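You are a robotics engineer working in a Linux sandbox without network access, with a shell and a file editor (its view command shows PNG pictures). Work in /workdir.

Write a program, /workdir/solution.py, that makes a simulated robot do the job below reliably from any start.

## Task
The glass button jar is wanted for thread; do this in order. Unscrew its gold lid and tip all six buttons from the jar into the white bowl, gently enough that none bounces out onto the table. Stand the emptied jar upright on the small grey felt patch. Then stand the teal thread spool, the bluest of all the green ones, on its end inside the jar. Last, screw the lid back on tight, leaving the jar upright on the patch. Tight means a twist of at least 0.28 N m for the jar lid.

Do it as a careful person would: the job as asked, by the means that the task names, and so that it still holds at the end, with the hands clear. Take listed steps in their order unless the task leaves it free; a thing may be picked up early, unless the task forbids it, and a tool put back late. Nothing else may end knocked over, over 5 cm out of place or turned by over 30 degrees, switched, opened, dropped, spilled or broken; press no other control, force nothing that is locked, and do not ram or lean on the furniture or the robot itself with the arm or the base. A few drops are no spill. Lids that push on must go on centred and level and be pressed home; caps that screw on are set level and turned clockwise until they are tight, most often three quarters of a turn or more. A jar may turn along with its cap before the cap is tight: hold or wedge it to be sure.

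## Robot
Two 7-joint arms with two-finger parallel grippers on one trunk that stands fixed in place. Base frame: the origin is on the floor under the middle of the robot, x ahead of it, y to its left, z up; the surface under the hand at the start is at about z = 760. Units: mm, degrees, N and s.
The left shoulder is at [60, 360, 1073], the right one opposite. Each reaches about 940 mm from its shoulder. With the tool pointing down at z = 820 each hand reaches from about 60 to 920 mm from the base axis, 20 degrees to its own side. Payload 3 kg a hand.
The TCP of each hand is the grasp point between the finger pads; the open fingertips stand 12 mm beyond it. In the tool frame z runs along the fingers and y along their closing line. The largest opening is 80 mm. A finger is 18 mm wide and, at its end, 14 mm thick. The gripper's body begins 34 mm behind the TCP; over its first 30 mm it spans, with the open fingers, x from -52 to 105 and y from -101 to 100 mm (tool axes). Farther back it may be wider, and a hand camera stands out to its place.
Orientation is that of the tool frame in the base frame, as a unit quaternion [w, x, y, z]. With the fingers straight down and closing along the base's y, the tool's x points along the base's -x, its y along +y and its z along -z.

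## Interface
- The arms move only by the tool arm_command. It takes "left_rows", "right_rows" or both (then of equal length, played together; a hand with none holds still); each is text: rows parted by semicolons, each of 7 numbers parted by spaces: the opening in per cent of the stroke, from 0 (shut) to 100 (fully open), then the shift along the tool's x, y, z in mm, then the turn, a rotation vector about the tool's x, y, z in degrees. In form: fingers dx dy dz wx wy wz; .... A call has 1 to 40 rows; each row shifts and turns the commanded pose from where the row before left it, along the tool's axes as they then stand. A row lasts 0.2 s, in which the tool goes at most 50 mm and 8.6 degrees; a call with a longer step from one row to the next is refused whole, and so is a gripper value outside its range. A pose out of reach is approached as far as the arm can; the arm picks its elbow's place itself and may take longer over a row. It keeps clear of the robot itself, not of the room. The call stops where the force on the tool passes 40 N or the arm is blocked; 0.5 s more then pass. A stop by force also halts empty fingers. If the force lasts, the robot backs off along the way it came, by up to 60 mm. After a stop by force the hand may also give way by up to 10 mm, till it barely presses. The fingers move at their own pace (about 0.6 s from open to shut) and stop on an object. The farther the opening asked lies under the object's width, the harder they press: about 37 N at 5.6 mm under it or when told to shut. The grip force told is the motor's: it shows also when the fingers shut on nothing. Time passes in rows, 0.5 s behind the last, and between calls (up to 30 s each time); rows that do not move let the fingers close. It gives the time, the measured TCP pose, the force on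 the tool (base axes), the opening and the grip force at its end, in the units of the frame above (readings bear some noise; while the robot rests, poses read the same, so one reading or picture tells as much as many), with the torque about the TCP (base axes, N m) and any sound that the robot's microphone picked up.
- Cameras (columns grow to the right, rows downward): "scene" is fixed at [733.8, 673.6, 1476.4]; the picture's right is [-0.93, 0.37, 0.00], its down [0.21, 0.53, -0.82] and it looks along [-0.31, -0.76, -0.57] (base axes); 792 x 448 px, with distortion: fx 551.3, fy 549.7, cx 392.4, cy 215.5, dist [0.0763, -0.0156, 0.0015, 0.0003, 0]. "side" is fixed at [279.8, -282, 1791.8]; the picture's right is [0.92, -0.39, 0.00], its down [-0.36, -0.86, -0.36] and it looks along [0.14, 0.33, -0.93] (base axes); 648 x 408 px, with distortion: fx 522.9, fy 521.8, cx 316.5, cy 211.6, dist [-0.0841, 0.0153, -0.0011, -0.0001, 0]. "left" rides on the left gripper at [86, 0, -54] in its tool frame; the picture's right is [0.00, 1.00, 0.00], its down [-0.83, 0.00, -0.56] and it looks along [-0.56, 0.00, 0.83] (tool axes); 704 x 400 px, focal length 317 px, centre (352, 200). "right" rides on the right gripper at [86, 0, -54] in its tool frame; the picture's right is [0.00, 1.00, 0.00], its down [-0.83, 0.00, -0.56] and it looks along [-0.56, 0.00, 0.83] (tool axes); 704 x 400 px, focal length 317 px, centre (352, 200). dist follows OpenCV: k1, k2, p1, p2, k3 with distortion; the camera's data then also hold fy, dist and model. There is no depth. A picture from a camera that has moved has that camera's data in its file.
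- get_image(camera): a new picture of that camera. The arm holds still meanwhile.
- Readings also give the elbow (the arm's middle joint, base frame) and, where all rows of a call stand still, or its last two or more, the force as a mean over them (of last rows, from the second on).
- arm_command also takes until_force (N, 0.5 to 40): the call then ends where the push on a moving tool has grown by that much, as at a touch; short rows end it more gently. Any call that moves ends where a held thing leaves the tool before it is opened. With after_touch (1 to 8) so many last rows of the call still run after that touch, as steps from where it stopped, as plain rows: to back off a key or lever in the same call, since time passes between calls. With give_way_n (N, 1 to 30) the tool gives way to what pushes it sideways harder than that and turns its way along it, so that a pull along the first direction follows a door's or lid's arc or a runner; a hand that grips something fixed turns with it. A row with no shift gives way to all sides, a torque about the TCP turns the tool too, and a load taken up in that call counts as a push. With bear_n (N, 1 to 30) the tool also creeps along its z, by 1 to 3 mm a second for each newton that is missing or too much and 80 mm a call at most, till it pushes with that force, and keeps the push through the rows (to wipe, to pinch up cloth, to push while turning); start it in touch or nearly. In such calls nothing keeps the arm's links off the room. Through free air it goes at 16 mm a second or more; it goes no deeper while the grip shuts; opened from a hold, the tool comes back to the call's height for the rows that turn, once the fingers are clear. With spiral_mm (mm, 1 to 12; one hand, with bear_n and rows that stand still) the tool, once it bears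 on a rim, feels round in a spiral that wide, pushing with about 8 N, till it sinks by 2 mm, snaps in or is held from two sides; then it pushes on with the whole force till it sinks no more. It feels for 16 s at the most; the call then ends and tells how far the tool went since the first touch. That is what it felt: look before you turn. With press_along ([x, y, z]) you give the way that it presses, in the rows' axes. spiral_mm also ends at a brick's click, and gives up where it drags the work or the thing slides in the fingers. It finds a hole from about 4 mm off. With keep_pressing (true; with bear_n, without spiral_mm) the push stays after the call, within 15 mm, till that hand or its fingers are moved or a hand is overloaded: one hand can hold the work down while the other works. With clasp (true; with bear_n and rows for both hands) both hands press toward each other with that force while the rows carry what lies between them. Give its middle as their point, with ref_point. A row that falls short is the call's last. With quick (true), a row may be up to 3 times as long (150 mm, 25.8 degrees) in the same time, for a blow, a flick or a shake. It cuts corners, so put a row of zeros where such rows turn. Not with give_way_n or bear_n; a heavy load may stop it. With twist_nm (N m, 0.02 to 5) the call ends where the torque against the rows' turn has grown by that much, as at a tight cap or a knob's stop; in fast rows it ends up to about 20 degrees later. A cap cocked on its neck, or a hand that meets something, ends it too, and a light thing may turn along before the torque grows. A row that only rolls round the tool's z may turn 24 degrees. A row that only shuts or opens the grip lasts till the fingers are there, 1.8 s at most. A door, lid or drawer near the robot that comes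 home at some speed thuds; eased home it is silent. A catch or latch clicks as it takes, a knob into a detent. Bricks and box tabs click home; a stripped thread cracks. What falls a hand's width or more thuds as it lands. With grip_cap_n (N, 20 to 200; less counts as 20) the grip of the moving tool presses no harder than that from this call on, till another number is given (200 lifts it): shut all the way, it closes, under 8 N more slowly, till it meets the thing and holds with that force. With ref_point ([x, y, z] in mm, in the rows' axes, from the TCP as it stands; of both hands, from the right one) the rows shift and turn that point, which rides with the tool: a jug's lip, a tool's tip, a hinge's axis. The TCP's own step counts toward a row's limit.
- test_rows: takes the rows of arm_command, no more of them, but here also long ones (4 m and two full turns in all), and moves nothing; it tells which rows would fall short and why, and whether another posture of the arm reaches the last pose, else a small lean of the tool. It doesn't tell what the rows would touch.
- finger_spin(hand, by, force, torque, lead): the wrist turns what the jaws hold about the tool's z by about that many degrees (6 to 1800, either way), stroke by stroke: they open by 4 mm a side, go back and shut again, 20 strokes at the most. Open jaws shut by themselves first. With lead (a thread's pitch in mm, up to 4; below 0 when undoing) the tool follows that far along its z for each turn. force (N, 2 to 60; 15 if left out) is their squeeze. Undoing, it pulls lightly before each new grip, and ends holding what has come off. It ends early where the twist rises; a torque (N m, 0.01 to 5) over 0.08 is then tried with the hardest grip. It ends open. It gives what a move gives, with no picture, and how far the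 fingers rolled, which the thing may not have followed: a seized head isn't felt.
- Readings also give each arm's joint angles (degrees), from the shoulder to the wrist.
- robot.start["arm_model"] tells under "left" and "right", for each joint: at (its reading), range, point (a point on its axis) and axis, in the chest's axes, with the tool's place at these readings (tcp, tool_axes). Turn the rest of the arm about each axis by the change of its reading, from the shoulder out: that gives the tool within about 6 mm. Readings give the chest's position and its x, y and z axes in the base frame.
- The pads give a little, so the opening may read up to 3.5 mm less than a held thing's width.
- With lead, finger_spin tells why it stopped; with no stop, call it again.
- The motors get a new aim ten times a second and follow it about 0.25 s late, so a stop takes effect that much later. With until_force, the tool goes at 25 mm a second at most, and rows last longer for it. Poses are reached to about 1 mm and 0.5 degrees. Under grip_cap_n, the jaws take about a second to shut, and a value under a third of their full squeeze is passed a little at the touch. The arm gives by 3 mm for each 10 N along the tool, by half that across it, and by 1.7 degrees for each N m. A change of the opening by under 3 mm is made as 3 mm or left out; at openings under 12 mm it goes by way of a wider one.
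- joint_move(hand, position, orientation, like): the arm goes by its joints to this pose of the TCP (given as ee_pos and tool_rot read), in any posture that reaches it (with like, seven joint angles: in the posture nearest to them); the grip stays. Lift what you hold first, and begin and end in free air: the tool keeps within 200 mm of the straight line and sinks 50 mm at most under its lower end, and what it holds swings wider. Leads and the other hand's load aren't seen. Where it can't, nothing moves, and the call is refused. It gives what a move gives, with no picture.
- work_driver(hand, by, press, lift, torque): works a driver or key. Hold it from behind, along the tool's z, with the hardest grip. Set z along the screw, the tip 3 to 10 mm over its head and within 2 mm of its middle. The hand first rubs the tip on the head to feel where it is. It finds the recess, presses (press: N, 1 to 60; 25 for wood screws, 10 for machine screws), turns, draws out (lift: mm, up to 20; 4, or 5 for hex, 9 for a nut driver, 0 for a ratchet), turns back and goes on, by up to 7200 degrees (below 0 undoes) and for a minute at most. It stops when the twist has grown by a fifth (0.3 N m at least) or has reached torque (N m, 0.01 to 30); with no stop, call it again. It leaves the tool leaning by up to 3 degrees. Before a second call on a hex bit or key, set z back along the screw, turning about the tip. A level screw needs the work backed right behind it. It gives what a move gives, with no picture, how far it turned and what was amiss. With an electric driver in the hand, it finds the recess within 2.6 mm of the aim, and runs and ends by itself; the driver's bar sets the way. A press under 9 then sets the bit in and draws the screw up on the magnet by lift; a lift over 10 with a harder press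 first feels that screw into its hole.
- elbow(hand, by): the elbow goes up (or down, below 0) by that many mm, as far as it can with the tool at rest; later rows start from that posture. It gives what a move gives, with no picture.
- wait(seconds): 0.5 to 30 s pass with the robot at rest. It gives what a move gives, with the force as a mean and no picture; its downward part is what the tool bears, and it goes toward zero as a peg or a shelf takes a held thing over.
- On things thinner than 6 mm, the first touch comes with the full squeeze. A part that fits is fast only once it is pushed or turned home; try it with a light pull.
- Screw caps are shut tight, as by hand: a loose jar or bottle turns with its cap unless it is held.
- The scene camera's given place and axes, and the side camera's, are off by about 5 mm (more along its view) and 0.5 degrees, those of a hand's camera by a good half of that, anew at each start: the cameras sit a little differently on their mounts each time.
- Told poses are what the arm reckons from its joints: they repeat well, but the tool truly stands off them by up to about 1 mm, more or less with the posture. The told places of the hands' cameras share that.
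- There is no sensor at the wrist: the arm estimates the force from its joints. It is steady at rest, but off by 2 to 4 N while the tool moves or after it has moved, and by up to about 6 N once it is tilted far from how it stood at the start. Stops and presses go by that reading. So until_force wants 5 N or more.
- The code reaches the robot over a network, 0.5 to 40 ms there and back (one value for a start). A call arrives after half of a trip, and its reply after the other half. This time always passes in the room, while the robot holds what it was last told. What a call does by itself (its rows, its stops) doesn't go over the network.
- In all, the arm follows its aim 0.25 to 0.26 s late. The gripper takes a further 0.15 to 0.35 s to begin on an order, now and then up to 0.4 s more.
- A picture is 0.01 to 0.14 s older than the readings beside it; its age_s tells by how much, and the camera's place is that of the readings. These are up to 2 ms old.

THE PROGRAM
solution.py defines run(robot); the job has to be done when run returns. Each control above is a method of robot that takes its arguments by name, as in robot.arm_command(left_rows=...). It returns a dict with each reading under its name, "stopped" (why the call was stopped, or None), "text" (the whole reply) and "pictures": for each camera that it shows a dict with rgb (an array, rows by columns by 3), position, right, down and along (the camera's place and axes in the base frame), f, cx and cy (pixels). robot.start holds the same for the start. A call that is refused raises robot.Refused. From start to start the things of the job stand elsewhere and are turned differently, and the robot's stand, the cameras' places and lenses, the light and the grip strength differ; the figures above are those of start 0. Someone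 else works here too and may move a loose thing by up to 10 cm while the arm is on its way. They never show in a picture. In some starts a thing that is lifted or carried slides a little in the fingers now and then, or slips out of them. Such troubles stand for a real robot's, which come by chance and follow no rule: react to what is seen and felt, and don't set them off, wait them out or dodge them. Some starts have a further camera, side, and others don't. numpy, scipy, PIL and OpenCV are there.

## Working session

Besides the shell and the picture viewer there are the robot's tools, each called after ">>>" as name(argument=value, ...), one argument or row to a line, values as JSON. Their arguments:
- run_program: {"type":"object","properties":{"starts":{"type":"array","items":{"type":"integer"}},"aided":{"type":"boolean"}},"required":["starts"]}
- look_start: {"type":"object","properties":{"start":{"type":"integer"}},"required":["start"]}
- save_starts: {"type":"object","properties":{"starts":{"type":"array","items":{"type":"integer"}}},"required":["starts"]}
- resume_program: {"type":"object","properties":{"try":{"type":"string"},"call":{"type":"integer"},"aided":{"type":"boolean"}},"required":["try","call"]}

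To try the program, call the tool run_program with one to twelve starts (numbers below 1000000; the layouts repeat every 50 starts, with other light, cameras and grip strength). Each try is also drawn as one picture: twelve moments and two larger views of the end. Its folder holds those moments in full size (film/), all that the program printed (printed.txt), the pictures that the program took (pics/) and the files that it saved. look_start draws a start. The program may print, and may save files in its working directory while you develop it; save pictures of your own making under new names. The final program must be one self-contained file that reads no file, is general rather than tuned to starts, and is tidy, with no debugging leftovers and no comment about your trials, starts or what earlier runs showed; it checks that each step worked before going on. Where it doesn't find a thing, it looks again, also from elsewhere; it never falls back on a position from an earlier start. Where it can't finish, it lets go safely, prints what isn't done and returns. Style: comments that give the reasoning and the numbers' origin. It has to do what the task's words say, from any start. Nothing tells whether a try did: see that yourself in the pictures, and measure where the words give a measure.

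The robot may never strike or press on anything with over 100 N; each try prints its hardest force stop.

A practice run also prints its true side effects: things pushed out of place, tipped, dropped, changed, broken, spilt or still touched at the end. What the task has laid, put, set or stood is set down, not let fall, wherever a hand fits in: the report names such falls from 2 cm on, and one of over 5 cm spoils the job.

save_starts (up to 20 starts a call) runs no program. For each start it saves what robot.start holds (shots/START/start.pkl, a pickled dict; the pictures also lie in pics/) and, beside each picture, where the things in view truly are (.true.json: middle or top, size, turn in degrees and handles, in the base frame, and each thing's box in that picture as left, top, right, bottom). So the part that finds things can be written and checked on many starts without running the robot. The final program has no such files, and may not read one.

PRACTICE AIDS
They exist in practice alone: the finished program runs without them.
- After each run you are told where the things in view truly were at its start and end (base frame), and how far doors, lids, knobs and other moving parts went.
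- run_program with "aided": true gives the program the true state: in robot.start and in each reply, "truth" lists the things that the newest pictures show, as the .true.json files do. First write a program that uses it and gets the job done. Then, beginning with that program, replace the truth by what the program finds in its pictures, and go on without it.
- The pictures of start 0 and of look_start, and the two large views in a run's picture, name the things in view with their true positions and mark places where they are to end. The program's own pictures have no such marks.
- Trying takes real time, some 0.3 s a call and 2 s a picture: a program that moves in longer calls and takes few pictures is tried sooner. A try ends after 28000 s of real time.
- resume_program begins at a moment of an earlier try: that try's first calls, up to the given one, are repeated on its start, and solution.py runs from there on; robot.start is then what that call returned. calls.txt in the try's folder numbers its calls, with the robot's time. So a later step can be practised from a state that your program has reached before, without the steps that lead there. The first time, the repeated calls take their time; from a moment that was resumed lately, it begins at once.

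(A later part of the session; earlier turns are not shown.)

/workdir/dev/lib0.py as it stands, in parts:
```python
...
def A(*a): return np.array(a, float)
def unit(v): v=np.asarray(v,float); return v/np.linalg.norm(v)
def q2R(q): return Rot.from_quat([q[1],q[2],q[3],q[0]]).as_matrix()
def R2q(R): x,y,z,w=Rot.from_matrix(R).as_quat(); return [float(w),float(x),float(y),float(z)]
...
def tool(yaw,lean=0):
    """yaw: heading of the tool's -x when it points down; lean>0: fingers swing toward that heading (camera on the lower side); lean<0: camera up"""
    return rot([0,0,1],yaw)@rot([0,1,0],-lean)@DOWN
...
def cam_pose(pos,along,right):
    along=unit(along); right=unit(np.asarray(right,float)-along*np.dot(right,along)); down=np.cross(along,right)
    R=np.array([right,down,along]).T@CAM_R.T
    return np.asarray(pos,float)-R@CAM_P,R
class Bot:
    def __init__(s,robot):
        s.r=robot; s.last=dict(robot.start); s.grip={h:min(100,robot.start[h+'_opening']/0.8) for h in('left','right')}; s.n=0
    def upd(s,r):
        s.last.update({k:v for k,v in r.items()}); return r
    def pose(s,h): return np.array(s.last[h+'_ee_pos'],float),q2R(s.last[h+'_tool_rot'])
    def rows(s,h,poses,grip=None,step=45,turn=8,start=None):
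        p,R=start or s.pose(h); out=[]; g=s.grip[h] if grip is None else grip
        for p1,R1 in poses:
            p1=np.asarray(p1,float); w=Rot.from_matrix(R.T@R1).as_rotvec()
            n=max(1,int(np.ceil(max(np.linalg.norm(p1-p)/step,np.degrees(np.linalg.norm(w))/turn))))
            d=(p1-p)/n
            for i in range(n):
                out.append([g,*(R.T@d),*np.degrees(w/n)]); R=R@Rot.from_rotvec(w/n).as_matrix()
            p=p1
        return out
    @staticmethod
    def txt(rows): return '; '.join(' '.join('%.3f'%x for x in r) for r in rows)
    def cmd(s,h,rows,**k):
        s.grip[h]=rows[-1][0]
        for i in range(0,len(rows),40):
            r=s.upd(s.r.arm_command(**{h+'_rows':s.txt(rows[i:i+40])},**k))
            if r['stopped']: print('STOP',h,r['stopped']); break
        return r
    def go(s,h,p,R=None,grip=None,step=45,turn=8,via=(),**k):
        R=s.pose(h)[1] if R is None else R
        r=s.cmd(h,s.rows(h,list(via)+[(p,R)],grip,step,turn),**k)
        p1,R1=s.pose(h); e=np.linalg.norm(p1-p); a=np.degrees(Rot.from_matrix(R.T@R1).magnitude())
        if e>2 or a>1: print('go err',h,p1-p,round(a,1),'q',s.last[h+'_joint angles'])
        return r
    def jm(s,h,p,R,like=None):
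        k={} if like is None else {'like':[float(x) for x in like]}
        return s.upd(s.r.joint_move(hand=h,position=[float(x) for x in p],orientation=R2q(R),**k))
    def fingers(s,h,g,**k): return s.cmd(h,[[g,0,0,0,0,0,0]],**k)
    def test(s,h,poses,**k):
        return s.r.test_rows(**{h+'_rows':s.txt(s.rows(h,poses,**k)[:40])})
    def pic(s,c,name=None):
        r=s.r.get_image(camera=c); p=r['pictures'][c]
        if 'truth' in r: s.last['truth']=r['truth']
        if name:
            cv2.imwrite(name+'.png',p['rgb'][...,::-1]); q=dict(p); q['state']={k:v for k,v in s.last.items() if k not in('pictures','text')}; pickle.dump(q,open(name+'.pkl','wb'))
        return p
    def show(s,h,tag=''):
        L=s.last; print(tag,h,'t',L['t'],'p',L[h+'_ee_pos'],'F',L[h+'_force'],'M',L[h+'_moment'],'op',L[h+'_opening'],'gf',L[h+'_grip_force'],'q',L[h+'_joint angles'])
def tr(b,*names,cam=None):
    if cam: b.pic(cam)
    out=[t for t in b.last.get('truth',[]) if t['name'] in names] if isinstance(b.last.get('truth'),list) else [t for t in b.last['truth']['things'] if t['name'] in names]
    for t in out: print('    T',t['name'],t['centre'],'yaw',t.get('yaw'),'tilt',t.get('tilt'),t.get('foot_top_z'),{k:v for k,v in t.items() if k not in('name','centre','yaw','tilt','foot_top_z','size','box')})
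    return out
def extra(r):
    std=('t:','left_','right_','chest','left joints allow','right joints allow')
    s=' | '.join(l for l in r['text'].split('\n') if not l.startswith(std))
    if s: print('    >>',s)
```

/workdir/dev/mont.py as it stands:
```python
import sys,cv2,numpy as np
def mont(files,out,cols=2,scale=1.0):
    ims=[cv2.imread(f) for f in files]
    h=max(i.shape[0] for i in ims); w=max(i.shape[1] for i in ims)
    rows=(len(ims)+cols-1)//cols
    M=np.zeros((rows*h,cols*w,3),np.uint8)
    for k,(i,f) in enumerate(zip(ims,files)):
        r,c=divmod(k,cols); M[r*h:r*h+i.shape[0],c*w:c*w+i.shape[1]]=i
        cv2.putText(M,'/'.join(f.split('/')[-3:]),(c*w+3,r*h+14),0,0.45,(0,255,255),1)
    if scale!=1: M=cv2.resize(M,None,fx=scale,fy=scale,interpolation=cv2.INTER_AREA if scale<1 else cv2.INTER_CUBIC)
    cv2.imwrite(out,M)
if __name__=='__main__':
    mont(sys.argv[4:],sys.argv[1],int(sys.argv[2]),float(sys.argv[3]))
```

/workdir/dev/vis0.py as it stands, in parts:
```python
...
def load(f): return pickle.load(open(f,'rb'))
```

```bash
cd /workdir/dev; cat > kin1.py <<'E'
def about(k,a):
    """batch of rotations about coordinate axis k"""
    a=np.asarray(a,float); c,s=np.cos(a),np.sin(a); M=np.zeros(a.shape+(3,3)); i,j=(k+1)%3,(k+2)%3
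    M[...,k,k]=1; M[...,i,i]=c; M[...,j,j]=c; M[...,i,j]=-s; M[...,j,i]=s
    return M
UPPER=A(82.5,0,316); FORE=A(-82.5,0,384); WRIST=A(-88,0,207)
BALLS=[(0,[0,0,-260,100]),(0,[0,0,-150,70]),(1,[0,-65,0,65]),(2,[0,65,0,65]),(2,[0,30,100,62]),(2,[0,0,190,60]),
 (3,[30,20,270,60]),(3,[82,50,316,60]),(4,[0,-50,0,60]),(4,[-52,-20,64,60]),
 (5,[0,0,-230,58]),(5,[0,40,-160,50]),(5,[0,75,-90,42]),(5,[0,75,0,56]),
 (6,[0,0,0,52]),(6,[-88,0,0,48]),(6,[-88,0,-40,48]),(7,[0,0,-135,47]),(7,[0,-70,-135,27]),(7,[0,75,-115,22])]+\
 [(7,[0,y,z,24]) for y in(-80,-40,0,40,80) for z in(-54,-90)]+[(7,[-34,0,-60,22]),(7,[93,0,-68,22]),(7,[55,0,-85,12])]
BF=np.array([b[0] for b in BALLS]); BP=np.array([b[1][:3] for b in BALLS],float); BR=np.array([b[1][3] for b in BALLS],float)
class Arm:
    def __init__(s,start,hand):
        m=start['arm_model'][hand]; s.S=np.array(m['point'][0])+start['chest position']
        s.sg=np.sign(m['axis'][0][2]); s.lo,s.hi=np.radians(m['range']).T
    def frames(s,q):
        q=np.asarray(q,float); R=np.broadcast_to(np.eye(3),q.shape[:-1]+(3,3)); o=np.broadcast_to(s.S,q.shape[:-1]+(3,))
        Rs,os=[R],[o]
        for i in range(7):
            if i in(3,4,6): o=o+R@{3:UPPER,4:FORE,6:WRIST}[i]
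            R=R@(about(1,q[...,i]) if i%2 else about(2,s.sg*q[...,i])); Rs.append(R); os.append(o)
        return np.stack(Rs,-3),np.stack(os,-2)
    def fk(s,q): R,o=s.frames(q); return o[...,7,:],R[...,7,:,:]
    def balls(s,q):
        R,o=s.frames(q); return o[...,BF,:]+np.einsum('...nij,nj->...ni',R[...,BF,:,:],BP)
    def ik(s,p,R,step=2,margin=3):
        q7=np.arange(s.lo[6],s.hi[6],np.radians(step)); R6=R@about(2,-s.sg*q7)
        v=p-R6@WRIST-s.S; d2=(v*v).sum(1); a,b=np.linalg.norm(UPPER),np.linalg.norm(FORE)
        c=(d2-a*a-b*b)/(2*a*b); ok=np.abs(c)<1
        q4=np.arccos(c[ok])+np.arctan2(UPPER[0],UPPER[2])-np.arctan2(FORE[0],FORE[2]); q7,R6,v=q7[ok],R6[ok],v[ok]
        v4=about(1,-q4)@UPPER+FORE; v6=np.einsum('nji,nj->ni',R6,v); sn=-v6[:,1]/v4[:,0]; ok=np.abs(sn)<1
        q4,q7,R6,v4,v6,sn=(x[ok] for x in(q4,q7,R6,v4,v6,sn)); out=[]
        wrap=lambda x,m=0:(x-m+np.pi)%(2*np.pi)-np.pi+m
        for t5 in(np.arcsin(sn),np.pi-np.arcsin(sn)):
            q6=wrap(np.arctan2(v4[:,0]*np.cos(t5),v4[:,2])-np.arctan2(v6[:,0],v6[:,2]),1.3)
            M=R6@about(1,-q6)@about(2,-t5)@about(1,-q4)
            for k in(1,-1):
                q2=k*np.arccos(np.clip(M[:,2,2],-1,1)); t1=np.arctan2(k*M[:,1,2],k*M[:,0,2]); t3=np.arctan2(k*M[:,2,1],-k*M[:,2,0])
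                out.append(np.stack([s.sg*t1,q2,s.sg*t3,q4,s.sg*wrap(t5),q6,q7],1))
        q=np.concatenate(out); return q[s.room(q)>margin]
    def room(s,q): return np.degrees(np.minimum(q-s.lo,s.hi-q).min(-1))
def side(heading,pitch):
    """fingers toward heading, pitched down, camera on top"""
    return tool(heading+180,pitch-90)
E
cat lib0.py kin1.py > k.py; python3 - <<'E'
from k import *
st=pickle.load(open('../shots/0/start.pkl','rb'))
for h in('left','right'):
    a=Arm(st,h); q=np.radians(st[h+'_joint angles']); p,R=a.fk(q); print(p,st[h+'_ee_pos']); t=time.time(); Q=a.ik(p,R); print(time.time()-t,len(Q),np.abs(a.fk(Q)[0]-p).max(),np.abs(a.fk(Q)[1]-R).max(),np.degrees(Q[np.argmin(np.abs(Q-q).sum(1))]))
print(side(90,10))
a=Arm(st,'right')
for J in [(430,71),(375,200),(282,-119),(376,470)]:
  print(J)
  for hd in range(0,181,20):
    R=side(hd,10); p=A(*J,812)-5*R[:,2]; Q=a.ik(p,R)
    if not len(Q): continue
    B=a.balls(Q); cl=(B[...,2]-BR)[:,2:20].min(1)-760
    sc=np.minimum(a.room(Q),40)+np.minimum(cl,40)-0.2*np.abs(np.degrees(Q[:,2]))
    i=np.argmax(sc); print('  ',hd,np.degrees(Q[i]).round(),round(a.room(Q[i])),round(cl[i]))
E
```

```text
[ 490.67  222.28 1103.99] [490.8, 222.0, 1104.4]
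0.0005495548248291016 104 4.547473508864641e-13 6.048763920296629e-16 [  7.21 -18.12   9.68 132.89   3.35  65.14  15.  ]
[ 558.95 -190.62 1107.22] [558.8, -190.3, 1107.0]
0.00034117698669433594 96 6.821210263296962e-13 1.808015542836827e-15 [ 20.4   -5.08  -1.59 119.1   -0.16  65.9   19.  ]
[[ 0.    1.    0.  ]
 [ 0.17 -0.    0.98]
 [ 0.98  0.   -0.17]]
(430, 71)
   0 [  72.   37.   -5.  127. -108.   71.  -15.] 47 29
   20 [ 114.   52.  -49.  131. -124.   44.   13.] 40 29
   40 [ 129.   72.  -59.  134. -150.   46.   51.] 14 29
   60 [-28.  69.  58. 134. 149.  46. -47.] 15 29
   80 [ -8.  45.  42. 131. 125.  50.  -7.] 39 29
   100 [ 37.  37.  -5. 126. 110.  77.  17.] 48 29
   120 [ 10.  45.  21. 115.  75.  69.  25.] 54 29
   140 [27. 50.  2. 99. 66. 91. 29.] 49 29
   160 [ 32.  60.  -2.  80.  54. 107.  31.] 39 29
   180 [ 33.  73.   1.  54.  40. 123.  33.] 26 29
(375, 200)
   0 [ 80.  47.  -3. 107. -95.  73. -27.] 52 29
   20 [  72.   41.    1.  117. -122.   68.  -19.] 42 29
   40 [ 117.   56.  -48.  119. -139.   42.   19.] 25 29
   60 [ 139.   93.  -65.  121. -159.   45.   73.] 5 29
   80 [  5.  55.  47. 120. 141.  44. -19.] 23 29
   100 [ 45.  41.   4. 118. 122.  65.  17.] 42 29
   120 [ 48.  46.  -5. 108. 101.  77.  27.] 53 29
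   140 [35. 54. 10. 92. 72. 81. 35.] 45 29
   160 [ 45.  66.  -4.  69.  66. 103.  39.] 33 29
(282, -119)
   0 [  69.   25.   13.  161. -100.   86.    5.] 13 29
   20 [  86.   25.   -5.  169. -120.   85.   13.] 5 29
   40 [ 158.   62.  -44.  169. -124.   54.   53.] 5 29
   60 [-68.  64.  47. 167. 120.  44. -51.] 7 29
   80 [ 11.  24.   2. 167. 114.  84. -11.] 7 29
   100 [ 40.  28. -26. 159.  97.  92.  -3.] 15 29
   120 [ 12.  28.   0. 149.  72.  81.   3.] 25 29
   140 [ 20.  31.  -3. 139.  57.  87.   7.] 35 29
   160 [ 19.  35.   3. 130.  40.  90.  11.] 44 29
   180 [ 30.  39.  -1. 121.  29.  98.   9.] 53 29
(376, 470)
   40 [  71.   76.    4.   50. -126.   41.  -45.] 23 29
   60 [  84.   80.  -30.   44. -145.   18.   -1.] 19 29
   80 [ 58.  78.  22.  46. 144.  21.   9.] 20 29
   100 [ 63.  77.   4.  48. 117.  39.  45.] 22 29
```

```bash
cd /workdir; cat > dev/x3.py <<'E'
def run(robot):
    b=Bot(robot); h='left'
    J=A(430,71,0); hd=100
    R=side(hd,8); d=unit([R[0,2],R[1,2],0]); P=J+A(0,0,810)-6*d
    b.go('left',A(450,330,1100),tool(-80))
    r=b.jm('right',P-70*d+A(0,0,150),R,like=[37,37,-5,126,110,77,17]); extra(r); b.show('right')
    b.go('right',P-70*d,R); b.show('right'); b.pic('right','hold_pre')
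    b.go('right',P,R,step=15); b.show('right'); b.pic('right','hold_at')
    b.fingers('right',0); b.show('right','held')
    b.go(h,J+A(0,0,980),tool(-80)); b.show(h)
    print(b.test(h,[(J+A(0,0,858.5),tool(-80))],step=8)['text'])
    extra(b.go(h,J+A(0,0,858.5),tool(-80),step=10)); b.show(h)
    for s in(1,-1): print(b.test(h,[(J+A(0,0,858.5),tool(-80+s*100))],turn=5)['text'])
    b.pic('scene','two'); b.pic('side','two2')
    b.go(h,J+A(0,0,858.5),tool(-80-20))
    b.fingers(h,0); b.show(h,'grip')
    for i in range(8):
        extra(b.cmd(h,[[0,0,0,0,0,0,-1]]*5)); b.show(h,'ccw'); print('      R M',b.last['right_moment'])
    tr(b,'button jar','jar lid',cam=h)
E
cat dev/lib0.py dev/kin1.py dev/x3.py > solution.py
```

```text
(no output)
```

>>> run_program(
  starts=[0],
  aided=true,
)

```text
start 0: the program ran to its end; ended at 30 s after 25 calls; force stops 1, the hardest at 44 N; side effects: button jar is still touched; button jar/cap is still touched; picture: runs/005_start0/film.png
truly, at the start (base frame, mm): button jar middle [430.0, 71.0, 809.0], turned -178.0 degrees; damping bowl middle [607.0, -220.0, 786.0], turned -13.0 degrees; button middle [416.0, 70.0, 766.0], turned -178.0 degrees; button middle [437.0, 59.0, 766.0], turned -138.0 degrees; button middle [436.0, 83.0, 766.0], turned -98.0 degrees; button middle [424.0, 59.0, 769.0], turned -58.0 degrees; button middle [444.0, 71.0, 769.0], turned -18.0 degrees; button middle [423.0, 83.0, 769.0], turned 22.0 degrees; felt patch middle [375.0, 200.0, 761.0], turned -65.0 degrees; thread spool middle [858.0, 39.0, 778.0], turned 31.0 degrees; jar lid middle [430.0, 71.0, 854.0], turned -178.0 degrees; snap press lever middle [862.0, -310.0, 1070.0], turned to -0.0 degrees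 (shut 0.0, open 32.0); moss green thread spool middle [668.0, 178.0, 775.0], turned 34.0 degrees; lint roller middle [719.0, 296.0, 785.0], turned 1.0 degrees; forest green thread spool middle [696.0, 195.0, 775.0], turned 33.0 degrees; tailors chalk middle [652.0, -370.0, 763.0], turned -70.0 degrees
truly, at the end (base frame, mm): button jar middle [432.0, 69.0, 809.0], turned 176.0 degrees; damping bowl middle [607.0, -220.0, 786.0], turned -13.0 degrees; button middle [418.0, 70.0, 766.0], turned 176.0 degrees; button middle [438.0, 57.0, 766.0], turned -143.0 degrees; button middle [441.0, 80.0, 766.0], turned -104.0 degrees; button middle [425.0, 57.0, 770.0], turned -64.0 degrees; button middle [446.0, 68.0, 770.0], turned -24.0 degrees; button middle [427.0, 81.0, 770.0], turned 16.0 degrees; felt patch middle [375.0, 200.0, 761.0], turned -65.0 degrees; thread spool middle [858.0, 39.0, 778.0], turned 31.0 degrees; jar lid middle [433.0, 69.0, 855.0], turned -144.0 degrees; moss green thread spool middle [668.0, 178.0, 775.0], turned 34.0 degrees; forest green thread spool middle [701.0, 94.0, 775.0], turned 33.0 degrees; taped bottle green thread spool middle [709.0, 16.0, 777.0], turned 34.0 degrees; forest green thread spool middle [696.0, 195.0, 775.0], turned 33.0 degrees; forest green thread spool middle [728.0, 108.0, 775.0], turned 33.0 degrees
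truly, parts that move: snap press lever turns from 0 (shut) to 32 (open) degrees: -0 at the start, -0 to -0 on the way, -0 at the end; stitch length dial turns from -60 (shut) to 60 (open) degrees: -20 at the start, -20 to -20 on the way, -20 at the end
-2.8  9.7] 2.9 q [29.2, 8.2, 8.5, 144.5, 0.4, 24.8, -43.2]
 left t 15.4 p [432.0, 68.2, 868.2] F [-1.9, 0.9, 20.3] M [-0.97, -0.16, -0.02] op 79.9 gf 0.0 q [29.2, 8.2, 8.5, 144.5, 0.4, 24.8, -43.2]
every row is in reach
every row is in reach
go err left [8.7 1.3 6.2] 2.7 q [25.8, 9.5, 10.8, 142.9, -0.2, 26.8, -61.6]
STOP left stopped in row 1 (left hand): the force on the tool passed its limit at 44 N (the readings are from after the stop); the commanded pose is now the measured one
grip left t 17.8 p [433.1, 73.6, 862.1] F [-2.2, -1.1, 3.5] M [0.0, -0.21, -0.17] op 71.8 gf 0.0 q [25.1, 9.3, 11.7, 143.8, 2.3, 26.5, -63.4]
    >> stops so far: 1, the hardest at 44 N
ccw left t 19.3 p [431.4, 73.6, 861.8] F [-6.8, 0.6, 3.6] M [-0.12, 0.21, -0.41] op 53.2 gf 37.5 q [25.6, 9.3, 11.3, 143.6, 2.3, 27.3, -59.2]
      R M [0.35, 0.39, -0.05]
    >> stops so far: 1, the hardest at 44 N
ccw left t 20.8 p [431.0, 73.7, 862.0] F [-5.9, -2.3, 3.2] M [0.09, 0.02, -0.52] op 53.2 gf 36.6 q [26.2, 9.1, 10.7, 143.8, 2.3, 27.0, -54.3]
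      R M [0.22, 0.37, -0.09]
    >> stops so far: 1, the hardest at 44 N
ccw left t 22.3 p [431.0, 73.4, 862.1] F [-6.3, -1.2, 1.5] M [0.04, -0.06, -0.46] op 53.2 gf 37.9 q [26.9, 9.1, 10.1, 143.9, 2.2, 26.8, -48.9]
      R M [0.33, 0.54, -0.17]
    >> stops so far: 1, the hardest at 44 N
ccw left t 23.9 p [430.5, 73.7, 862.1] F [-7.9, -0.8, 3.4] M [0.05, -0.06, -0.21] op 53.2 gf 36.6 q [27.6, 9.0, 9.5, 144.0, 1.9, 26.7, -43.2]
      R M [0.36, 0.67, -0.15]
    >> stops so far: 1, the hardest at 44 N
ccw left t 25.4 p [430.8, 73.4, 862.1] F [-8.7, 0.2, 2.4] M [0.37, -0.22, -0.31] op 53.2 gf 37.1 q [28.1, 9.0, 9.0, 144.0, 2.2, 26.7, -38.3]
      R M [-0.03, 0.7, -0.32]
    >> stops so far: 1, the hardest at 44 N
ccw left t 26.9 p [430.7, 73.4, 862.1] F [-8.4, -0.6, 3.5] M [0.37, 0.01, -0.15] op 53.2 gf 36.9 q [28.8, 9.0, 8.4, 143.9, 2.0, 26.9, -33.1]
      R M [-0.02, 0.77, -0.44]
    >> stops so far: 1, the hardest at 44 N
ccw left t 28.4 p [430.6, 73.3, 862.1] F [-9.2, -0.1, 3.1] M [0.22, -0.13, -0.1] op 53.2 gf 37.4 q [29.3, 9.0, 7.9, 143.9, 2.3, 26.9, -28.3]
      R M [0.1, 0.78, -0.59]
    >> stops so far: 1, the hardest at 44 N
ccw left t 29.9 p [430.3, 73.9, 862.3] F [-10.7, 0.7, 2.8] M [0.08, -0.01, -0.09] op 53.2 gf 37.1 q [29.7, 8.9, 7.5, 143.8, 2.8, 27.3, -23.8]
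      R M [0.05, 0.59, -0.56]
    T button jar [432.0, 69.0, 809.0] yaw 176.0 tilt 1 [760.0, 859.0] {}
    T jar lid [433.0, 69.0, 855.0] yaw -144.0 tilt 1 [847.0, 863.0] {}
```

```bash
cd /workdir; D=$(ls -d runs/* | tail -1); head -c 2600 $D/printed.txt; cd $D; python3 ../../dev/mont.py /tmp/a.png 2 1 hold_pre.png hold_at.png two.png two2.png
```

```text
 right t 5.8 p [443.5, -3.5, 960.0] F [0.4, -4.9, 0.6] M [0.01, -0.07, -0.33] op 79.9 gf 0.0 q [39.7, 13.4, -17.3, 138.7, 99.5, 80.2, 28.8]
 right t 7.1 p [442.6, -4.9, 810.1] F [-0.9, -3.7, -0.2] M [-0.16, -0.16, -0.45] op 79.9 gf 0.0 q [37.2, 38.0, -14.9, 129.7, 104.9, 87.4, 15.5]
 right t 8.6 p [431.2, 64.9, 809.0] F [-1.8, -5.7, -0.3] M [0.1, -0.21, -0.67] op 79.9 gf 0.1 q [42.2, 39.0, -10.9, 126.0, 112.1, 81.9, 17.1]
held right t 10.3 p [431.3, 65.5, 809.4] F [-0.8, -4.2, 0.2] M [0.06, -0.14, -0.4] op 62.6 gf 37.3 q [42.1, 39.0, -10.8, 125.9, 112.1, 81.9, 17.1]
 left t 12.2 p [429.1, 71.2, 979.3] F [1.5, -0.9, -1.0] M [0.08, 0.06, 0.03] op 79.9 gf 0.0 q [30.4, -5.9, 7.7, 140.1, 0.7, 46.3, -42.5]
every row is in reach
go err left [ 2.  -2.8  9.7] 2.9 q [29.2, 8.2, 8.5, 144.5, 0.4, 24.8, -43.2]
 left t 15.4 p [432.0, 68.2, 868.2] F [-1.9, 0.9, 20.3] M [-0.97, -0.16, -0.02] op 79.9 gf 0.0 q [29.2, 8.2, 8.5, 144.5, 0.4, 24.8, -43.2]
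every row is in reach
every row is in reach
go err left [8.7 1.3 6.2] 2.7 q [25.8, 9.5, 10.8, 142.9, -0.2, 26.8, -61.6]
STOP left stopped in row 1 (left hand): the force on the tool passed its limit at 44 N (the readings are from after the stop); the commanded pose is now the measured one
grip left t 17.8 p [433.1, 73.6, 862.1] F [-2.2, -1.1, 3.5] M [0.0, -0.21, -0.17] op 71.8 gf 0.0 q [25.1, 9.3, 11.7, 143.8, 2.3, 26.5, -63.4]
    >> stops so far: 1, the hardest at 44 N
ccw left t 19.3 p [431.4, 73.6, 861.8] F [-6.8, 0.6, 3.6] M [-0.12, 0.21, -0.41] op 53.2 gf 37.5 q [25.6, 9.3, 11.3, 143.6, 2.3, 27.3, -59.2]
      R M [0.35, 0.39, -0.05]
    >> stops so far: 1, the hardest at 44 N
ccw left t 20.8 p [431.0, 73.7, 862.0] F [-5.9, -2.3, 3.2] M [0.09, 0.02, -0.52] op 53.2 gf 36.6 q [26.2, 9.1, 10.7, 143.8, 2.3, 27.0, -54.3]
      R M [0.22, 0.37, -0.09]
    >> stops so far: 1, the hardest at 44 N
ccw left t 22.3 p [431.0, 73.4, 862.1] F [-6.3, -1.2, 1.5] M [0.04, -0.06, -0.46] op 53.2 gf 37.9 q [26.9, 9.1, 10.1, 143.9, 2.2, 26.8, -48.9]
      R M [0.33, 0.54, -0.17]
    >> stops so far: 1, the hardest at 44 N
ccw left t 23.9 p [430.5, 73.7, 862.1] F [-7.9, -0.8, 3.4] M [0.05, -0.06, -0.21] op 53.2 gf 36.6 q [27.6, 9.0, 9.5, 144.0, 1.9, 26.7, -43.2]
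      R M [0.36, 0.67, -0.15]
    >> stops so far: 1, the hardest at 44 N
ccw left t 25.4 p [430.8, 73.4, 862.1] F [-8.7, 0.2, 2.4] M [0.37, -0.22, -0.31] op 53.2 gf 37.1 q [28.1, 9.0, 9.0, 144.0, 2.2, 26.7, -38.3]
      R M [-0.03, 0.7, -0.32]
    >> stops so far: 1, the hardest at 44 N
ccw left t 26.9 p [430.7, 73.4, 862.1] F [-8.4, -0.6, 3.5] M [0.37, 0.01, -0.15] op 53.2 gf 36.9
```

View /tmp/a.png

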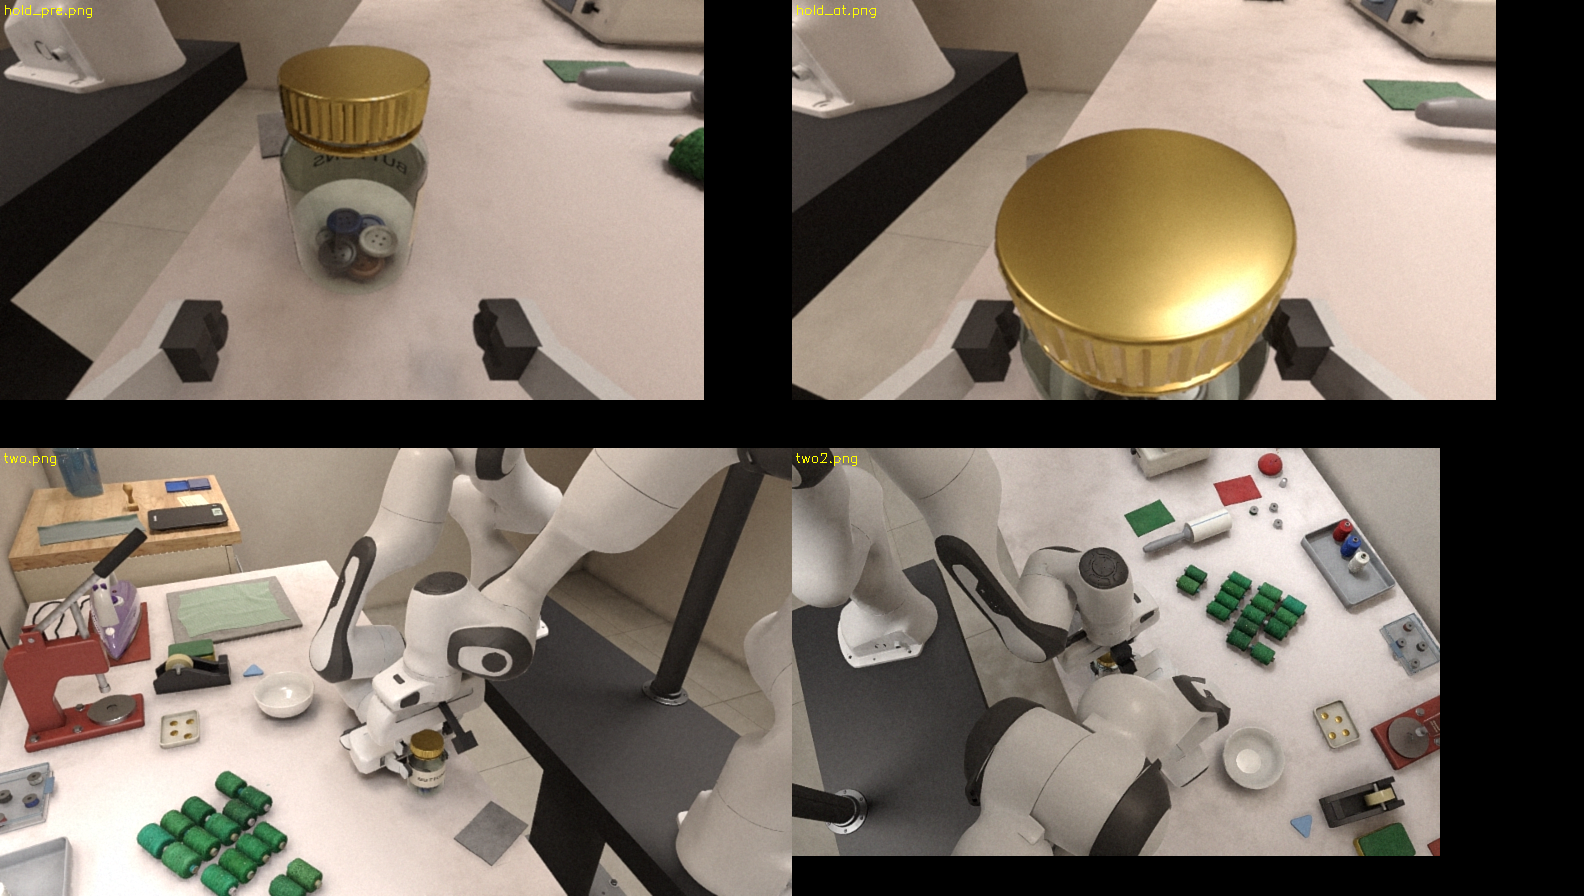

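```bash
cd /workdir
python3 - <<'E'
s=open('dev/lib0.py').read()
a=s.index('class Bot'); b=s.index('def tr(')
new='''class Bot:
    def __init__(s,robot):
        s.r=robot; s.last=dict(robot.start); s.grip={h:(100 if robot.start[h+'_opening']>78 else 0 if robot.start[h+'_grip_force']>5 else robot.start[h+'_opening']/0.8) for h in('left','right')}
        s.aim={h:s.pose(h) for h in('left','right')}
    def upd(s,r):
        s.last.update(r); return r
    def pose(s,h): return np.array(s.last[h+'_ee_pos'],float),q2R(s.last[h+'_tool_rot'])
    def rows(s,h,poses,grip=None,step=45,turn=8,start=None):
        p,R=start or s.aim[h]; out=[]; g=s.grip[h] if grip is None else grip
        for p1,R1 in poses:
            p1=np.asarray(p1,float); w=Rot.from_matrix(R.T@R1).as_rotvec()
            n=max(1,int(np.ceil(max(np.linalg.norm(p1-p)/step,np.degrees(np.linalg.norm(w))/turn))))
            d=(p1-p)/n
            for i in range(n):
                out.append([g,*(R.T@d),*np.degrees(w/n)]); R=R@Rot.from_rotvec(w/n).as_matrix()
            p=p1
        return out
    @staticmethod
    def txt(rows): return '; '.join(' '.join('%.3f'%x for x in r) for r in rows)
    def cmd(s,h,rows,**k):
        s.grip[h]=rows[-1][0]
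        for i in range(0,len(rows),40):
            r=s.upd(s.r.arm_command(**{h+'_rows':s.txt(rows[i:i+40])},**k))
            p,R=s.aim[h]
            for x in rows[i:i+40]: p=p+R@x[1:4]; R=R@Rot.from_rotvec(np.radians(x[4:])).as_matrix()
            s.aim[h]=p,R
            if r['stopped'] or 'bear_n' in k or 'give_way_n' in k or 'out of reach' in r['text']: s.aim[h]=s.pose(h)
            if r['stopped']: print('STOP',h,r['stopped'][:110]); break
        return r
    def go(s,h,p,R=None,grip=None,step=45,turn=8,via=(),**k):
        R=s.aim[h][1] if R is None else R
        r=s.cmd(h,s.rows(h,list(via)+[(p,R)],grip,step,turn),**k)
        p1,R1=s.pose(h); e=np.linalg.norm(p1-p); a=np.degrees(Rot.from_matrix(R.T@R1).magnitude())
        if (e>2.5 or a>1.2) and not r['stopped']: print('go err',h,p1-p,round(a,1),'q',s.last[h+'_joint angles'])
        return r
    def by(s,h,d,**k): return s.go(h,s.aim[h][0]+d,**k)
    def jm(s,h,p,R,like=None):
        k={} if like is None else {'like':[float(x) for x in like]}
        r=s.upd(s.r.joint_move(hand=h,position=[float(x) for x in p],orientation=R2q(R),**k)); s.aim[h]=s.pose(h); return r
    def fingers(s,h,g,**k): return s.cmd(h,[[g,0,0,0,0,0,0]],**k)
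    def test(s,h,poses,**k):
        return s.r.test_rows(**{h+'_rows':s.txt(s.rows(h,poses,**k)[:40])})
    def pic(s,c,name=None):
        r=s.r.get_image(camera=c); p=r['pictures'][c]
        if 'truth' in r: s.last['truth']=r['truth']
        if name:
            cv2.imwrite(name+'.png',p['rgb'][...,::-1]); q=dict(p); q['state']={k:v for k,v in s.last.items() if k not in('pictures','text')}; pickle.dump(q,open(name+'.pkl','wb'))
        return p
    def show(s,h,tag='',q=False):
        L=s.last; print(tag,h[0],'t',L['t'],'p',L[h+'_ee_pos'],'F',L[h+'_force'],'M',L[h+'_moment'],'op',L[h+'_opening'],'gf',L[h+'_grip_force'],L[h+'_joint angles'] if q else '')
Z=A(0,0,1)
def hdg(a): return A(np.cos(np.radians(a)),np.sin(np.radians(a)),0)
'''
open('dev/lib0.py','w').write(s[:a]+new+s[b:])
E
cat > dev/x4.py <<'E'
def run(robot):
    b=Bot(robot); h='left'
    S=A(708,139,777.5); e=hdg(31); a=hdg(-59)
    p,R=cam_pose(S+a*110+Z*90,-a*110-Z*90,e)
    R=tool(-59,10)
    tip=R@A(9,0,12)
    b.go(h,S-11*e+Z*80,R,grip=0); b.go(h,S-11*e+Z*22-tip,R,step=20); b.show(h)
    b.by(h,-Z*10,step=1,until_force=5); b.show(h,'touch'); print((b.pose(h)[0]+tip))
    b.by(h,e*44,step=4); b.show(h,'rolled'); b.by(h,Z*4,step=1);  b.by(h,Z*50)
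    b.pic(h,'rolled'); t=tr(b,'thread spool'); b.upd(robot.wait(seconds=5)); t=tr(b,'thread spool',cam=h)
    S=np.array(t[0]['centre']); S[2]=777.5; a=hdg(t[0]['yaw']-90); R=tool(t[0]['yaw']-90,15)
    G=S-a*10+Z*2
    b.go(h,G+Z*60,R,grip=52); b.pic(h,'above'); b.go(h,G,step=6); b.show(h,'down'); b.fingers(h,0); b.show(h,'grip')
    b.by(h,Z*60,step=15); b.pic(h,'lifted'); tr(b,'thread spool')
    P=A(520,160,0); R=side(-100,15)
    b.go(h,P+Z*900,R); b.show(h,q=True); b.go(h,P+Z*810,step=20); b.pic(h,'upr'); tr(b,'thread spool')
    b.by(h,-Z*20,step=1,until_force=5); b.show(h,'set'); b.fingers(h,70); b.by(h,-hdg(-100)*70+Z*10,step=10); b.pic(h,'stood'); t=tr(b,'thread spool')
    P=np.array(t[0]['centre']); P[2]=0
    b.by(h,Z*80); R=tool(-10); b.go(h,P+Z*860,R,grip=30); b.pic(h,'top')
    for i in range(3):
        b.go(h,P+Z*829,R,grip=30,step=10); b.go(h,P+Z*823.6,step=2); b.show(h,'stub'); b.fingers(h,0,grip_cap_n=20); b.show(h,'stubgrip')
        b.by(h,Z*44,step=8); b.pic(h,'stub%d'%i); tr(b,'thread spool')
        b.fingers(h,30); b.upd(robot.wait(seconds=1)); b.pic(h,'drop%d'%i); t=tr(b,'thread spool')
        if t[0]['tilt']>5: break
        P=np.array(t[0]['centre']); P[2]=0
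E
cat dev/lib0.py dev/kin1.py dev/x4.py > solution.py
```

```text
(no output)
```

>>> run_program(
  starts=[2],
  aided=true,
)

```text
start 2: the program ran to its end; ended at 48 s after 33 calls; force stops 2, the hardest at 48 N; side effects: none; picture: runs/006_start2/film.png
truly, at the start (base frame, mm): button jar middle [370.0, -19.0, 809.0], turned 5.0 degrees; damping bowl middle [351.0, -218.0, 786.0], turned -48.0 degrees; button middle [356.0, -20.0, 769.0], turned 165.0 degrees; felt patch middle [268.0, 169.0, 761.0], turned 119.0 degrees; thread spool middle [708.0, 139.0, 778.0], turned 31.0 degrees; snap press lever middle [712.0, -210.0, 1070.0], turned to -0.0 degrees (shut 0.0, open 32.0); press ram middle [772.0, -210.0, 922.0], slid to -0.0 (shut 0.0, open 39.0); jar lid middle [370.0, -19.0, 854.0], turned 5.0 degrees; sticky tape roll middle [642.0, -283.0, 805.0], turned -8.0 degrees; tailors chalk middle [502.0, -269.0, 763.0], turned -70.0 degrees; tape dispenser middle [620.0, -280.0, 787.0], turned -8.0 degrees; taped forest green thread spool middle [604.0, 226.0, 776.0], turned 33.0 degrees; forest green thread spool middle [578.0, 208.0, 775.0], turned 33.0 degrees; taped jade green thread spool middle [630.0, 242.0, 775.0], turned 33.0 degrees; forest green thread spool middle [546.0, 295.0, 775.0], turned 33.0 degrees; snap fastener middle [641.0, -143.0, 766.0], turned -90.0 degrees
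truly, at the end (base frame, mm): button jar middle [370.0, -19.0, 809.0], turned 5.0 degrees; damping bowl middle [351.0, -218.0, 786.0], turned -48.0 degrees; button middle [356.0, -20.0, 769.0], turned 165.0 degrees; felt patch middle [268.0, 169.0, 761.0], turned 119.0 degrees; thread spool middle [716.0, 142.0, 778.0], turned 29.0 degrees; leaf green thread spool middle [681.0, 123.0, 777.0], turned 32.0 degrees; leaf green thread spool middle [676.0, 189.0, 778.0], turned 34.0 degrees; taped leaf green thread spool middle [647.0, 170.0, 777.0], turned 34.0 degrees; jade green thread spool middle [645.0, 107.0, 778.0], turned 32.0 degrees; taped jade green thread spool middle [614.0, 156.0, 777.0], turned 34.0 degrees; taped bottle green thread spool middle [586.0, 136.0, 777.0], turned 34.0 degrees; taped jade green thread spool middle [636.0, 245.0, 775.0], turned 33.0 degrees; taped forest green thread spool middle [609.0, 229.0, 776.0], turned 32.0 degrees; leaf green thread spool middle [590.0, 69.0, 777.0], turned 33.0 degrees; forest green thread spool middle [583.0, 211.0, 775.0], turned 32.0 degrees; taped bottle green thread spool middle [559.0, 116.0, 777.0], turned 34.0 degrees
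truly, parts that move: snap press lever turns from 0 (shut) to 32 (open) degrees: -0 at the start, -0 to -0 on the way, -0 at the end; press ram slides from 0 (shut) to 39 (open) mm: -0 at the start, -0 to -0 on the way, -0 at the end
 l t 4.8 p [702.1, 128.5, 813.1] F [0.1, -1.0, -0.9] M [0.13, -0.01, 0.16] op 0.0 gf 28.2 
STOP left stopped in row 9 (left hand): the force on the tool changed by as much as was asked; the commanded pose now li
touch l t 7.1 p [702.1, 128.3, 808.6] F [-0.2, 0.0, -1.5] M [-0.09, 0.07, 0.25] op 0.0 gf 27.7 
[698.61 134.11 795.22]
rolled l t 10.0 p [739.7, 150.8, 808.9] F [0.3, -0.6, -1.0] M [-0.11, 0.11, 0.21] op 0.0 gf 28.3 
    T thread spool [708.0, 139.0, 778.0] yaw 31.0 tilt 90 [760.0, 795.0] {}
    T thread spool [898.0, 174.0, 793.0] yaw -10.0 tilt 0 [764.0, 822.0] {}
    T thread spool [904.0, 217.0, 793.0] yaw -50.0 tilt 0 [764.0, 822.0] {}
    T thread spool [708.0, 139.0, 778.0] yaw 31.0 tilt 90 [760.0, 795.0] {}
    T thread spool [898.0, 174.0, 793.0] yaw -10.0 tilt 0 [764.0, 822.0] {}
    T thread spool [904.0, 217.0, 793.0] yaw -50.0 tilt 0 [764.0, 822.0] {}
STOP left stopped in row 10 (left hand): the force on the tool passed its limit at 45 N (the readings are from after the
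down l t 21.7 p [709.8, 151.9, 806.0] F [0.5, 1.1, 0.5] M [0.0, 0.03, -0.01] op 41.2 gf 0.0 
grip l t 23.1 p [710.7, 152.5, 809.3] F [-0.9, 2.6, 7.8] M [-0.24, 0.1, 0.08] op 0.0 gf 22.0 
    T thread spool [716.0, 142.0, 778.0] yaw 29.0 tilt 90 [760.0, 795.0] {}
go err left [-1.1 -1.  -2.6] 0.6 q [-16.2, 24.4, 19.1, 130.0, 71.7, 73.4, 28.5]
 l t 28.9 p [518.9, 159.0, 897.4] F [0.7, 0.4, -3.4] M [-0.4, 0.1, 0.07] op 0.0 gf 20.8 [-16.2, 24.4, 19.1, 130.0, 71.7, 73.4, 28.5]
STOP left stopped in row 5 (left hand): the force on the tool passed its limit at 48 N (the readings are from after the 
    T thread spool [716.0, 142.0, 778.0] yaw 29.0 tilt 90 [760.0, 795.0] {}
STOP left stopped in row 4 (left hand): the force on the tool changed by as much as was asked; the commanded pose now li
set l t 31.9 p [528.4, 163.5, 821.8] F [1.1, -1.0, -3.1] M [-0.42, -0.07, 0.09] op 0.0 gf 0.1 
    T thread spool [716.0, 142.0, 778.0] yaw 29.0 tilt 90 [760.0, 795.0] {}
stub l t 42.3 p [715.0, 141.7, 822.5] F [1.5, -0.1, -0.7] M [-0.01, 0.07, 0.25] op 24.4 gf 0.0 
stubgrip l t 44.0 p [715.0, 141.7, 823.0] F [1.4, 0.4, -0.6] M [0.03, 0.33, 0.11] op 0.0 gf 24.3 
    T thread spool [716.0, 142.0, 778.0] yaw 29.0 tilt 90 [760.0, 795.0] {}
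    T thread spool [716.0, 142.0, 778.0] yaw 29.0 tilt 90 [760.0, 795.0] {}
```

```bash
cd /workdir; python3 - <<'E'
s=open('dev/x4.py').read()
s=s.replace("b.by(h,e*44,step=4)","b.by(h,-Z*1.8); b.show(h,'press'); b.by(h,e*44,step=4)")
s=s.replace("    S=np.array(t[0]['centre']); S[2]=777.5;","    if t[0]['centre'][0]<722: return\n    S=np.array(t[0]['centre']); S[2]=777.5;")
open('dev/x4.py','w').write(s)
s=open('dev/lib0.py').read()
s=s.replace("    for t in out: print(","    out=[t for t in out if not(t['name']=='thread spool' and t['size'][0]!=35 or t['name']=='felt patch' and t['size'][:2]!=[73,103])]\n    for t in out: print(")
open('dev/lib0.py','w').write(s)
E
grep -ho '"name": "\(thread spool\|felt patch\)", "centre": [^]]*], "size": [^]]*]' shots/*/pics/*.true.json | sed 's/"centre": [^]]*]//' | sort | uniq -c
cat dev/lib0.py dev/kin1.py dev/x4.py > solution.py
```

```text
    160 "name": "felt patch", , "size": [73.0, 103.0, 3.0]
    160 "name": "thread spool", , "size": [35.0, 35.0, 56.0]
```

>>> run_program(
  starts=[2],
  aided=true,
)

```text
start 2: the program ran to its end; ended at 48 s after 34 calls; force stops 0; side effects: spool green was pushed out of place; picture: runs/007_start2/film.png
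truly, at the start (base frame, mm): button jar middle [370.0, -19.0, 809.0], turned 5.0 degrees; damping bowl middle [351.0, -218.0, 786.0], turned -48.0 degrees; button middle [356.0, -20.0, 769.0], turned 165.0 degrees; felt patch middle [268.0, 169.0, 761.0], turned 119.0 degrees; thread spool middle [708.0, 139.0, 778.0], turned 31.0 degrees; snap press lever middle [712.0, -210.0, 1070.0], turned to -0.0 degrees (shut 0.0, open 32.0); press ram middle [772.0, -210.0, 922.0], slid to -0.0 (shut 0.0, open 39.0); jar lid middle [370.0, -19.0, 854.0], turned 5.0 degrees; sticky tape roll middle [642.0, -283.0, 805.0], turned -8.0 degrees; tailors chalk middle [502.0, -269.0, 763.0], turned -70.0 degrees; tape dispenser middle [620.0, -280.0, 787.0], turned -8.0 degrees; taped forest green thread spool middle [604.0, 226.0, 776.0], turned 33.0 degrees; forest green thread spool middle [578.0, 208.0, 775.0], turned 33.0 degrees; taped jade green thread spool middle [630.0, 242.0, 775.0], turned 33.0 degrees; forest green thread spool middle [546.0, 295.0, 775.0], turned 33.0 degrees; snap fastener middle [641.0, -143.0, 766.0], turned -90.0 degrees
truly, at the end (base frame, mm): button jar middle [370.0, -19.0, 809.0], turned 5.0 degrees; damping bowl middle [351.0, -218.0, 786.0], turned -48.0 degrees; button middle [356.0, -20.0, 769.0], turned 165.0 degrees; felt patch middle [268.0, 169.0, 761.0], turned 119.0 degrees; thread spool middle [520.0, 162.0, 788.0], turned -116.0 degrees; forest green thread spool middle [552.0, 185.0, 775.0], turned 49.0 degrees; taped bottle green thread spool middle [559.0, 116.0, 777.0], turned 34.0 degrees; taped bottle green thread spool middle [586.0, 136.0, 777.0], turned 34.0 degrees; forest green thread spool middle [581.0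, 210.0, 775.0], turned 31.0 degrees; taped jade green thread spool middle [614.0, 156.0, 777.0], turned 34.0 degrees; taped forest green thread spool middle [609.0, 229.0, 776.0], turned 32.0 degrees; leaf green thread spool middle [590.0, 69.0, 777.0], turned 33.0 degrees; taped leaf green thread spool middle [647.0, 170.0, 777.0], turned 34.0 degrees; jade green thread spool middle [645.0, 107.0, 778.0], turned 32.0 degrees; taped jade green thread spool middle [639.0, 247.0, 775.0], turned 32.0 degrees; leaf green thread spool middle [676.0, 189.0, 778.0], turned 34.0 degrees
truly, parts that move: snap press lever turns from 0 (shut) to 32 (open) degrees: -0 at the start, -0 to -0 on the way, -0 at the end; press ram slides from 0 (shut) to 39 (open) mm: -0 at the start, -0 to -0 on the way, -0 at the end
 l t 3.4 p [702.3, 128.0, 812.7] F [0.3, 0.2, -0.9] M [0.05, -0.01, 0.17] op 0.0 gf 28.0 
STOP left stopped in row 9 (left hand): the force on the tool changed by as much as was asked; the commanded pose now li
touch l t 5.6 p [702.1, 128.0, 808.8] F [0.8, 0.2, -0.1] M [0.06, 0.16, 0.07] op 0.0 gf 28.2 
[698.61 133.81 795.42]
press l t 6.4 p [702.3, 128.1, 808.8] F [-0.2, 0.9, 3.6] M [0.1, 0.15, 0.08] op 0.0 gf 28.3 
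rolled l t 9.3 p [740.5, 150.5, 809.0] F [1.4, -0.9, 2.4] M [0.01, 0.03, 0.05] op 0.0 gf 28.3 
    T thread spool [728.0, 151.0, 778.0] yaw 31.0 tilt 90 [756.0, 799.0] {}
    T thread spool [728.0, 151.0, 778.0] yaw 31.0 tilt 90 [756.0, 799.0] {}
down l t 21.0 p [722.9, 160.4, 779.4] F [0.6, 0.0, 1.5] M [0.09, -0.04, 0.11] op 41.2 gf 0.0 
grip l t 22.1 p [722.8, 160.5, 779.2] F [0.6, 0.0, 1.4] M [0.1, -0.05, 0.11] op 34.4 gf 39.4 
    T thread spool [729.0, 151.0, 838.0] yaw 31.0 tilt 90 [816.0, 860.0] {}
 l t 27.8 p [519.9, 160.9, 900.2] F [-0.3, 0.1, -5.1] M [-0.33, 0.05, 0.27] op 34.4 gf 38.5 [-15.9, 24.4, 18.5, 129.5, 71.3, 74.6, 28.7]
    T thread spool [520.0, 159.0, 794.0] yaw -115.0 tilt 179 [766.0, 823.0] {}
STOP left stopped in row 10 (left hand): the force on the tool changed by as much as was asked; the commanded pose now l
set l t 31.8 p [520.1, 160.2, 802.7] F [0.6, -1.1, -3.7] M [-0.45, 0.06, 0.15] op 34.4 gf 39.0 
    T thread spool [520.0, 161.0, 788.0] yaw -115.0 tilt 180 [760.0, 816.0] {}
stub l t 41.9 p [520.1, 160.4, 824.7] F [1.0, -0.1, 3.2] M [0.1, 0.13, 0.27] op 24.4 gf 0.2 
stubgrip l t 43.6 p [520.3, 161.1, 825.4] F [2.4, 1.0, 3.7] M [0.07, 0.12, -0.04] op 8.8 gf 20.8 
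    T thread spool [520.0, 163.0, 830.0] yaw -115.0 tilt 178 [801.0, 858.0] {}
    T thread spool [520.0, 162.0, 788.0] yaw -116.0 tilt 180 [760.0, 816.0] {}
```

```bash
cd /workdir/runs/007_start2; python3 ../../dev/mont.py /tmp/a.png 2 1 rolled.png lifted.png stood.png top.png stub0.png drop0.png
```

```text
(no output)
```

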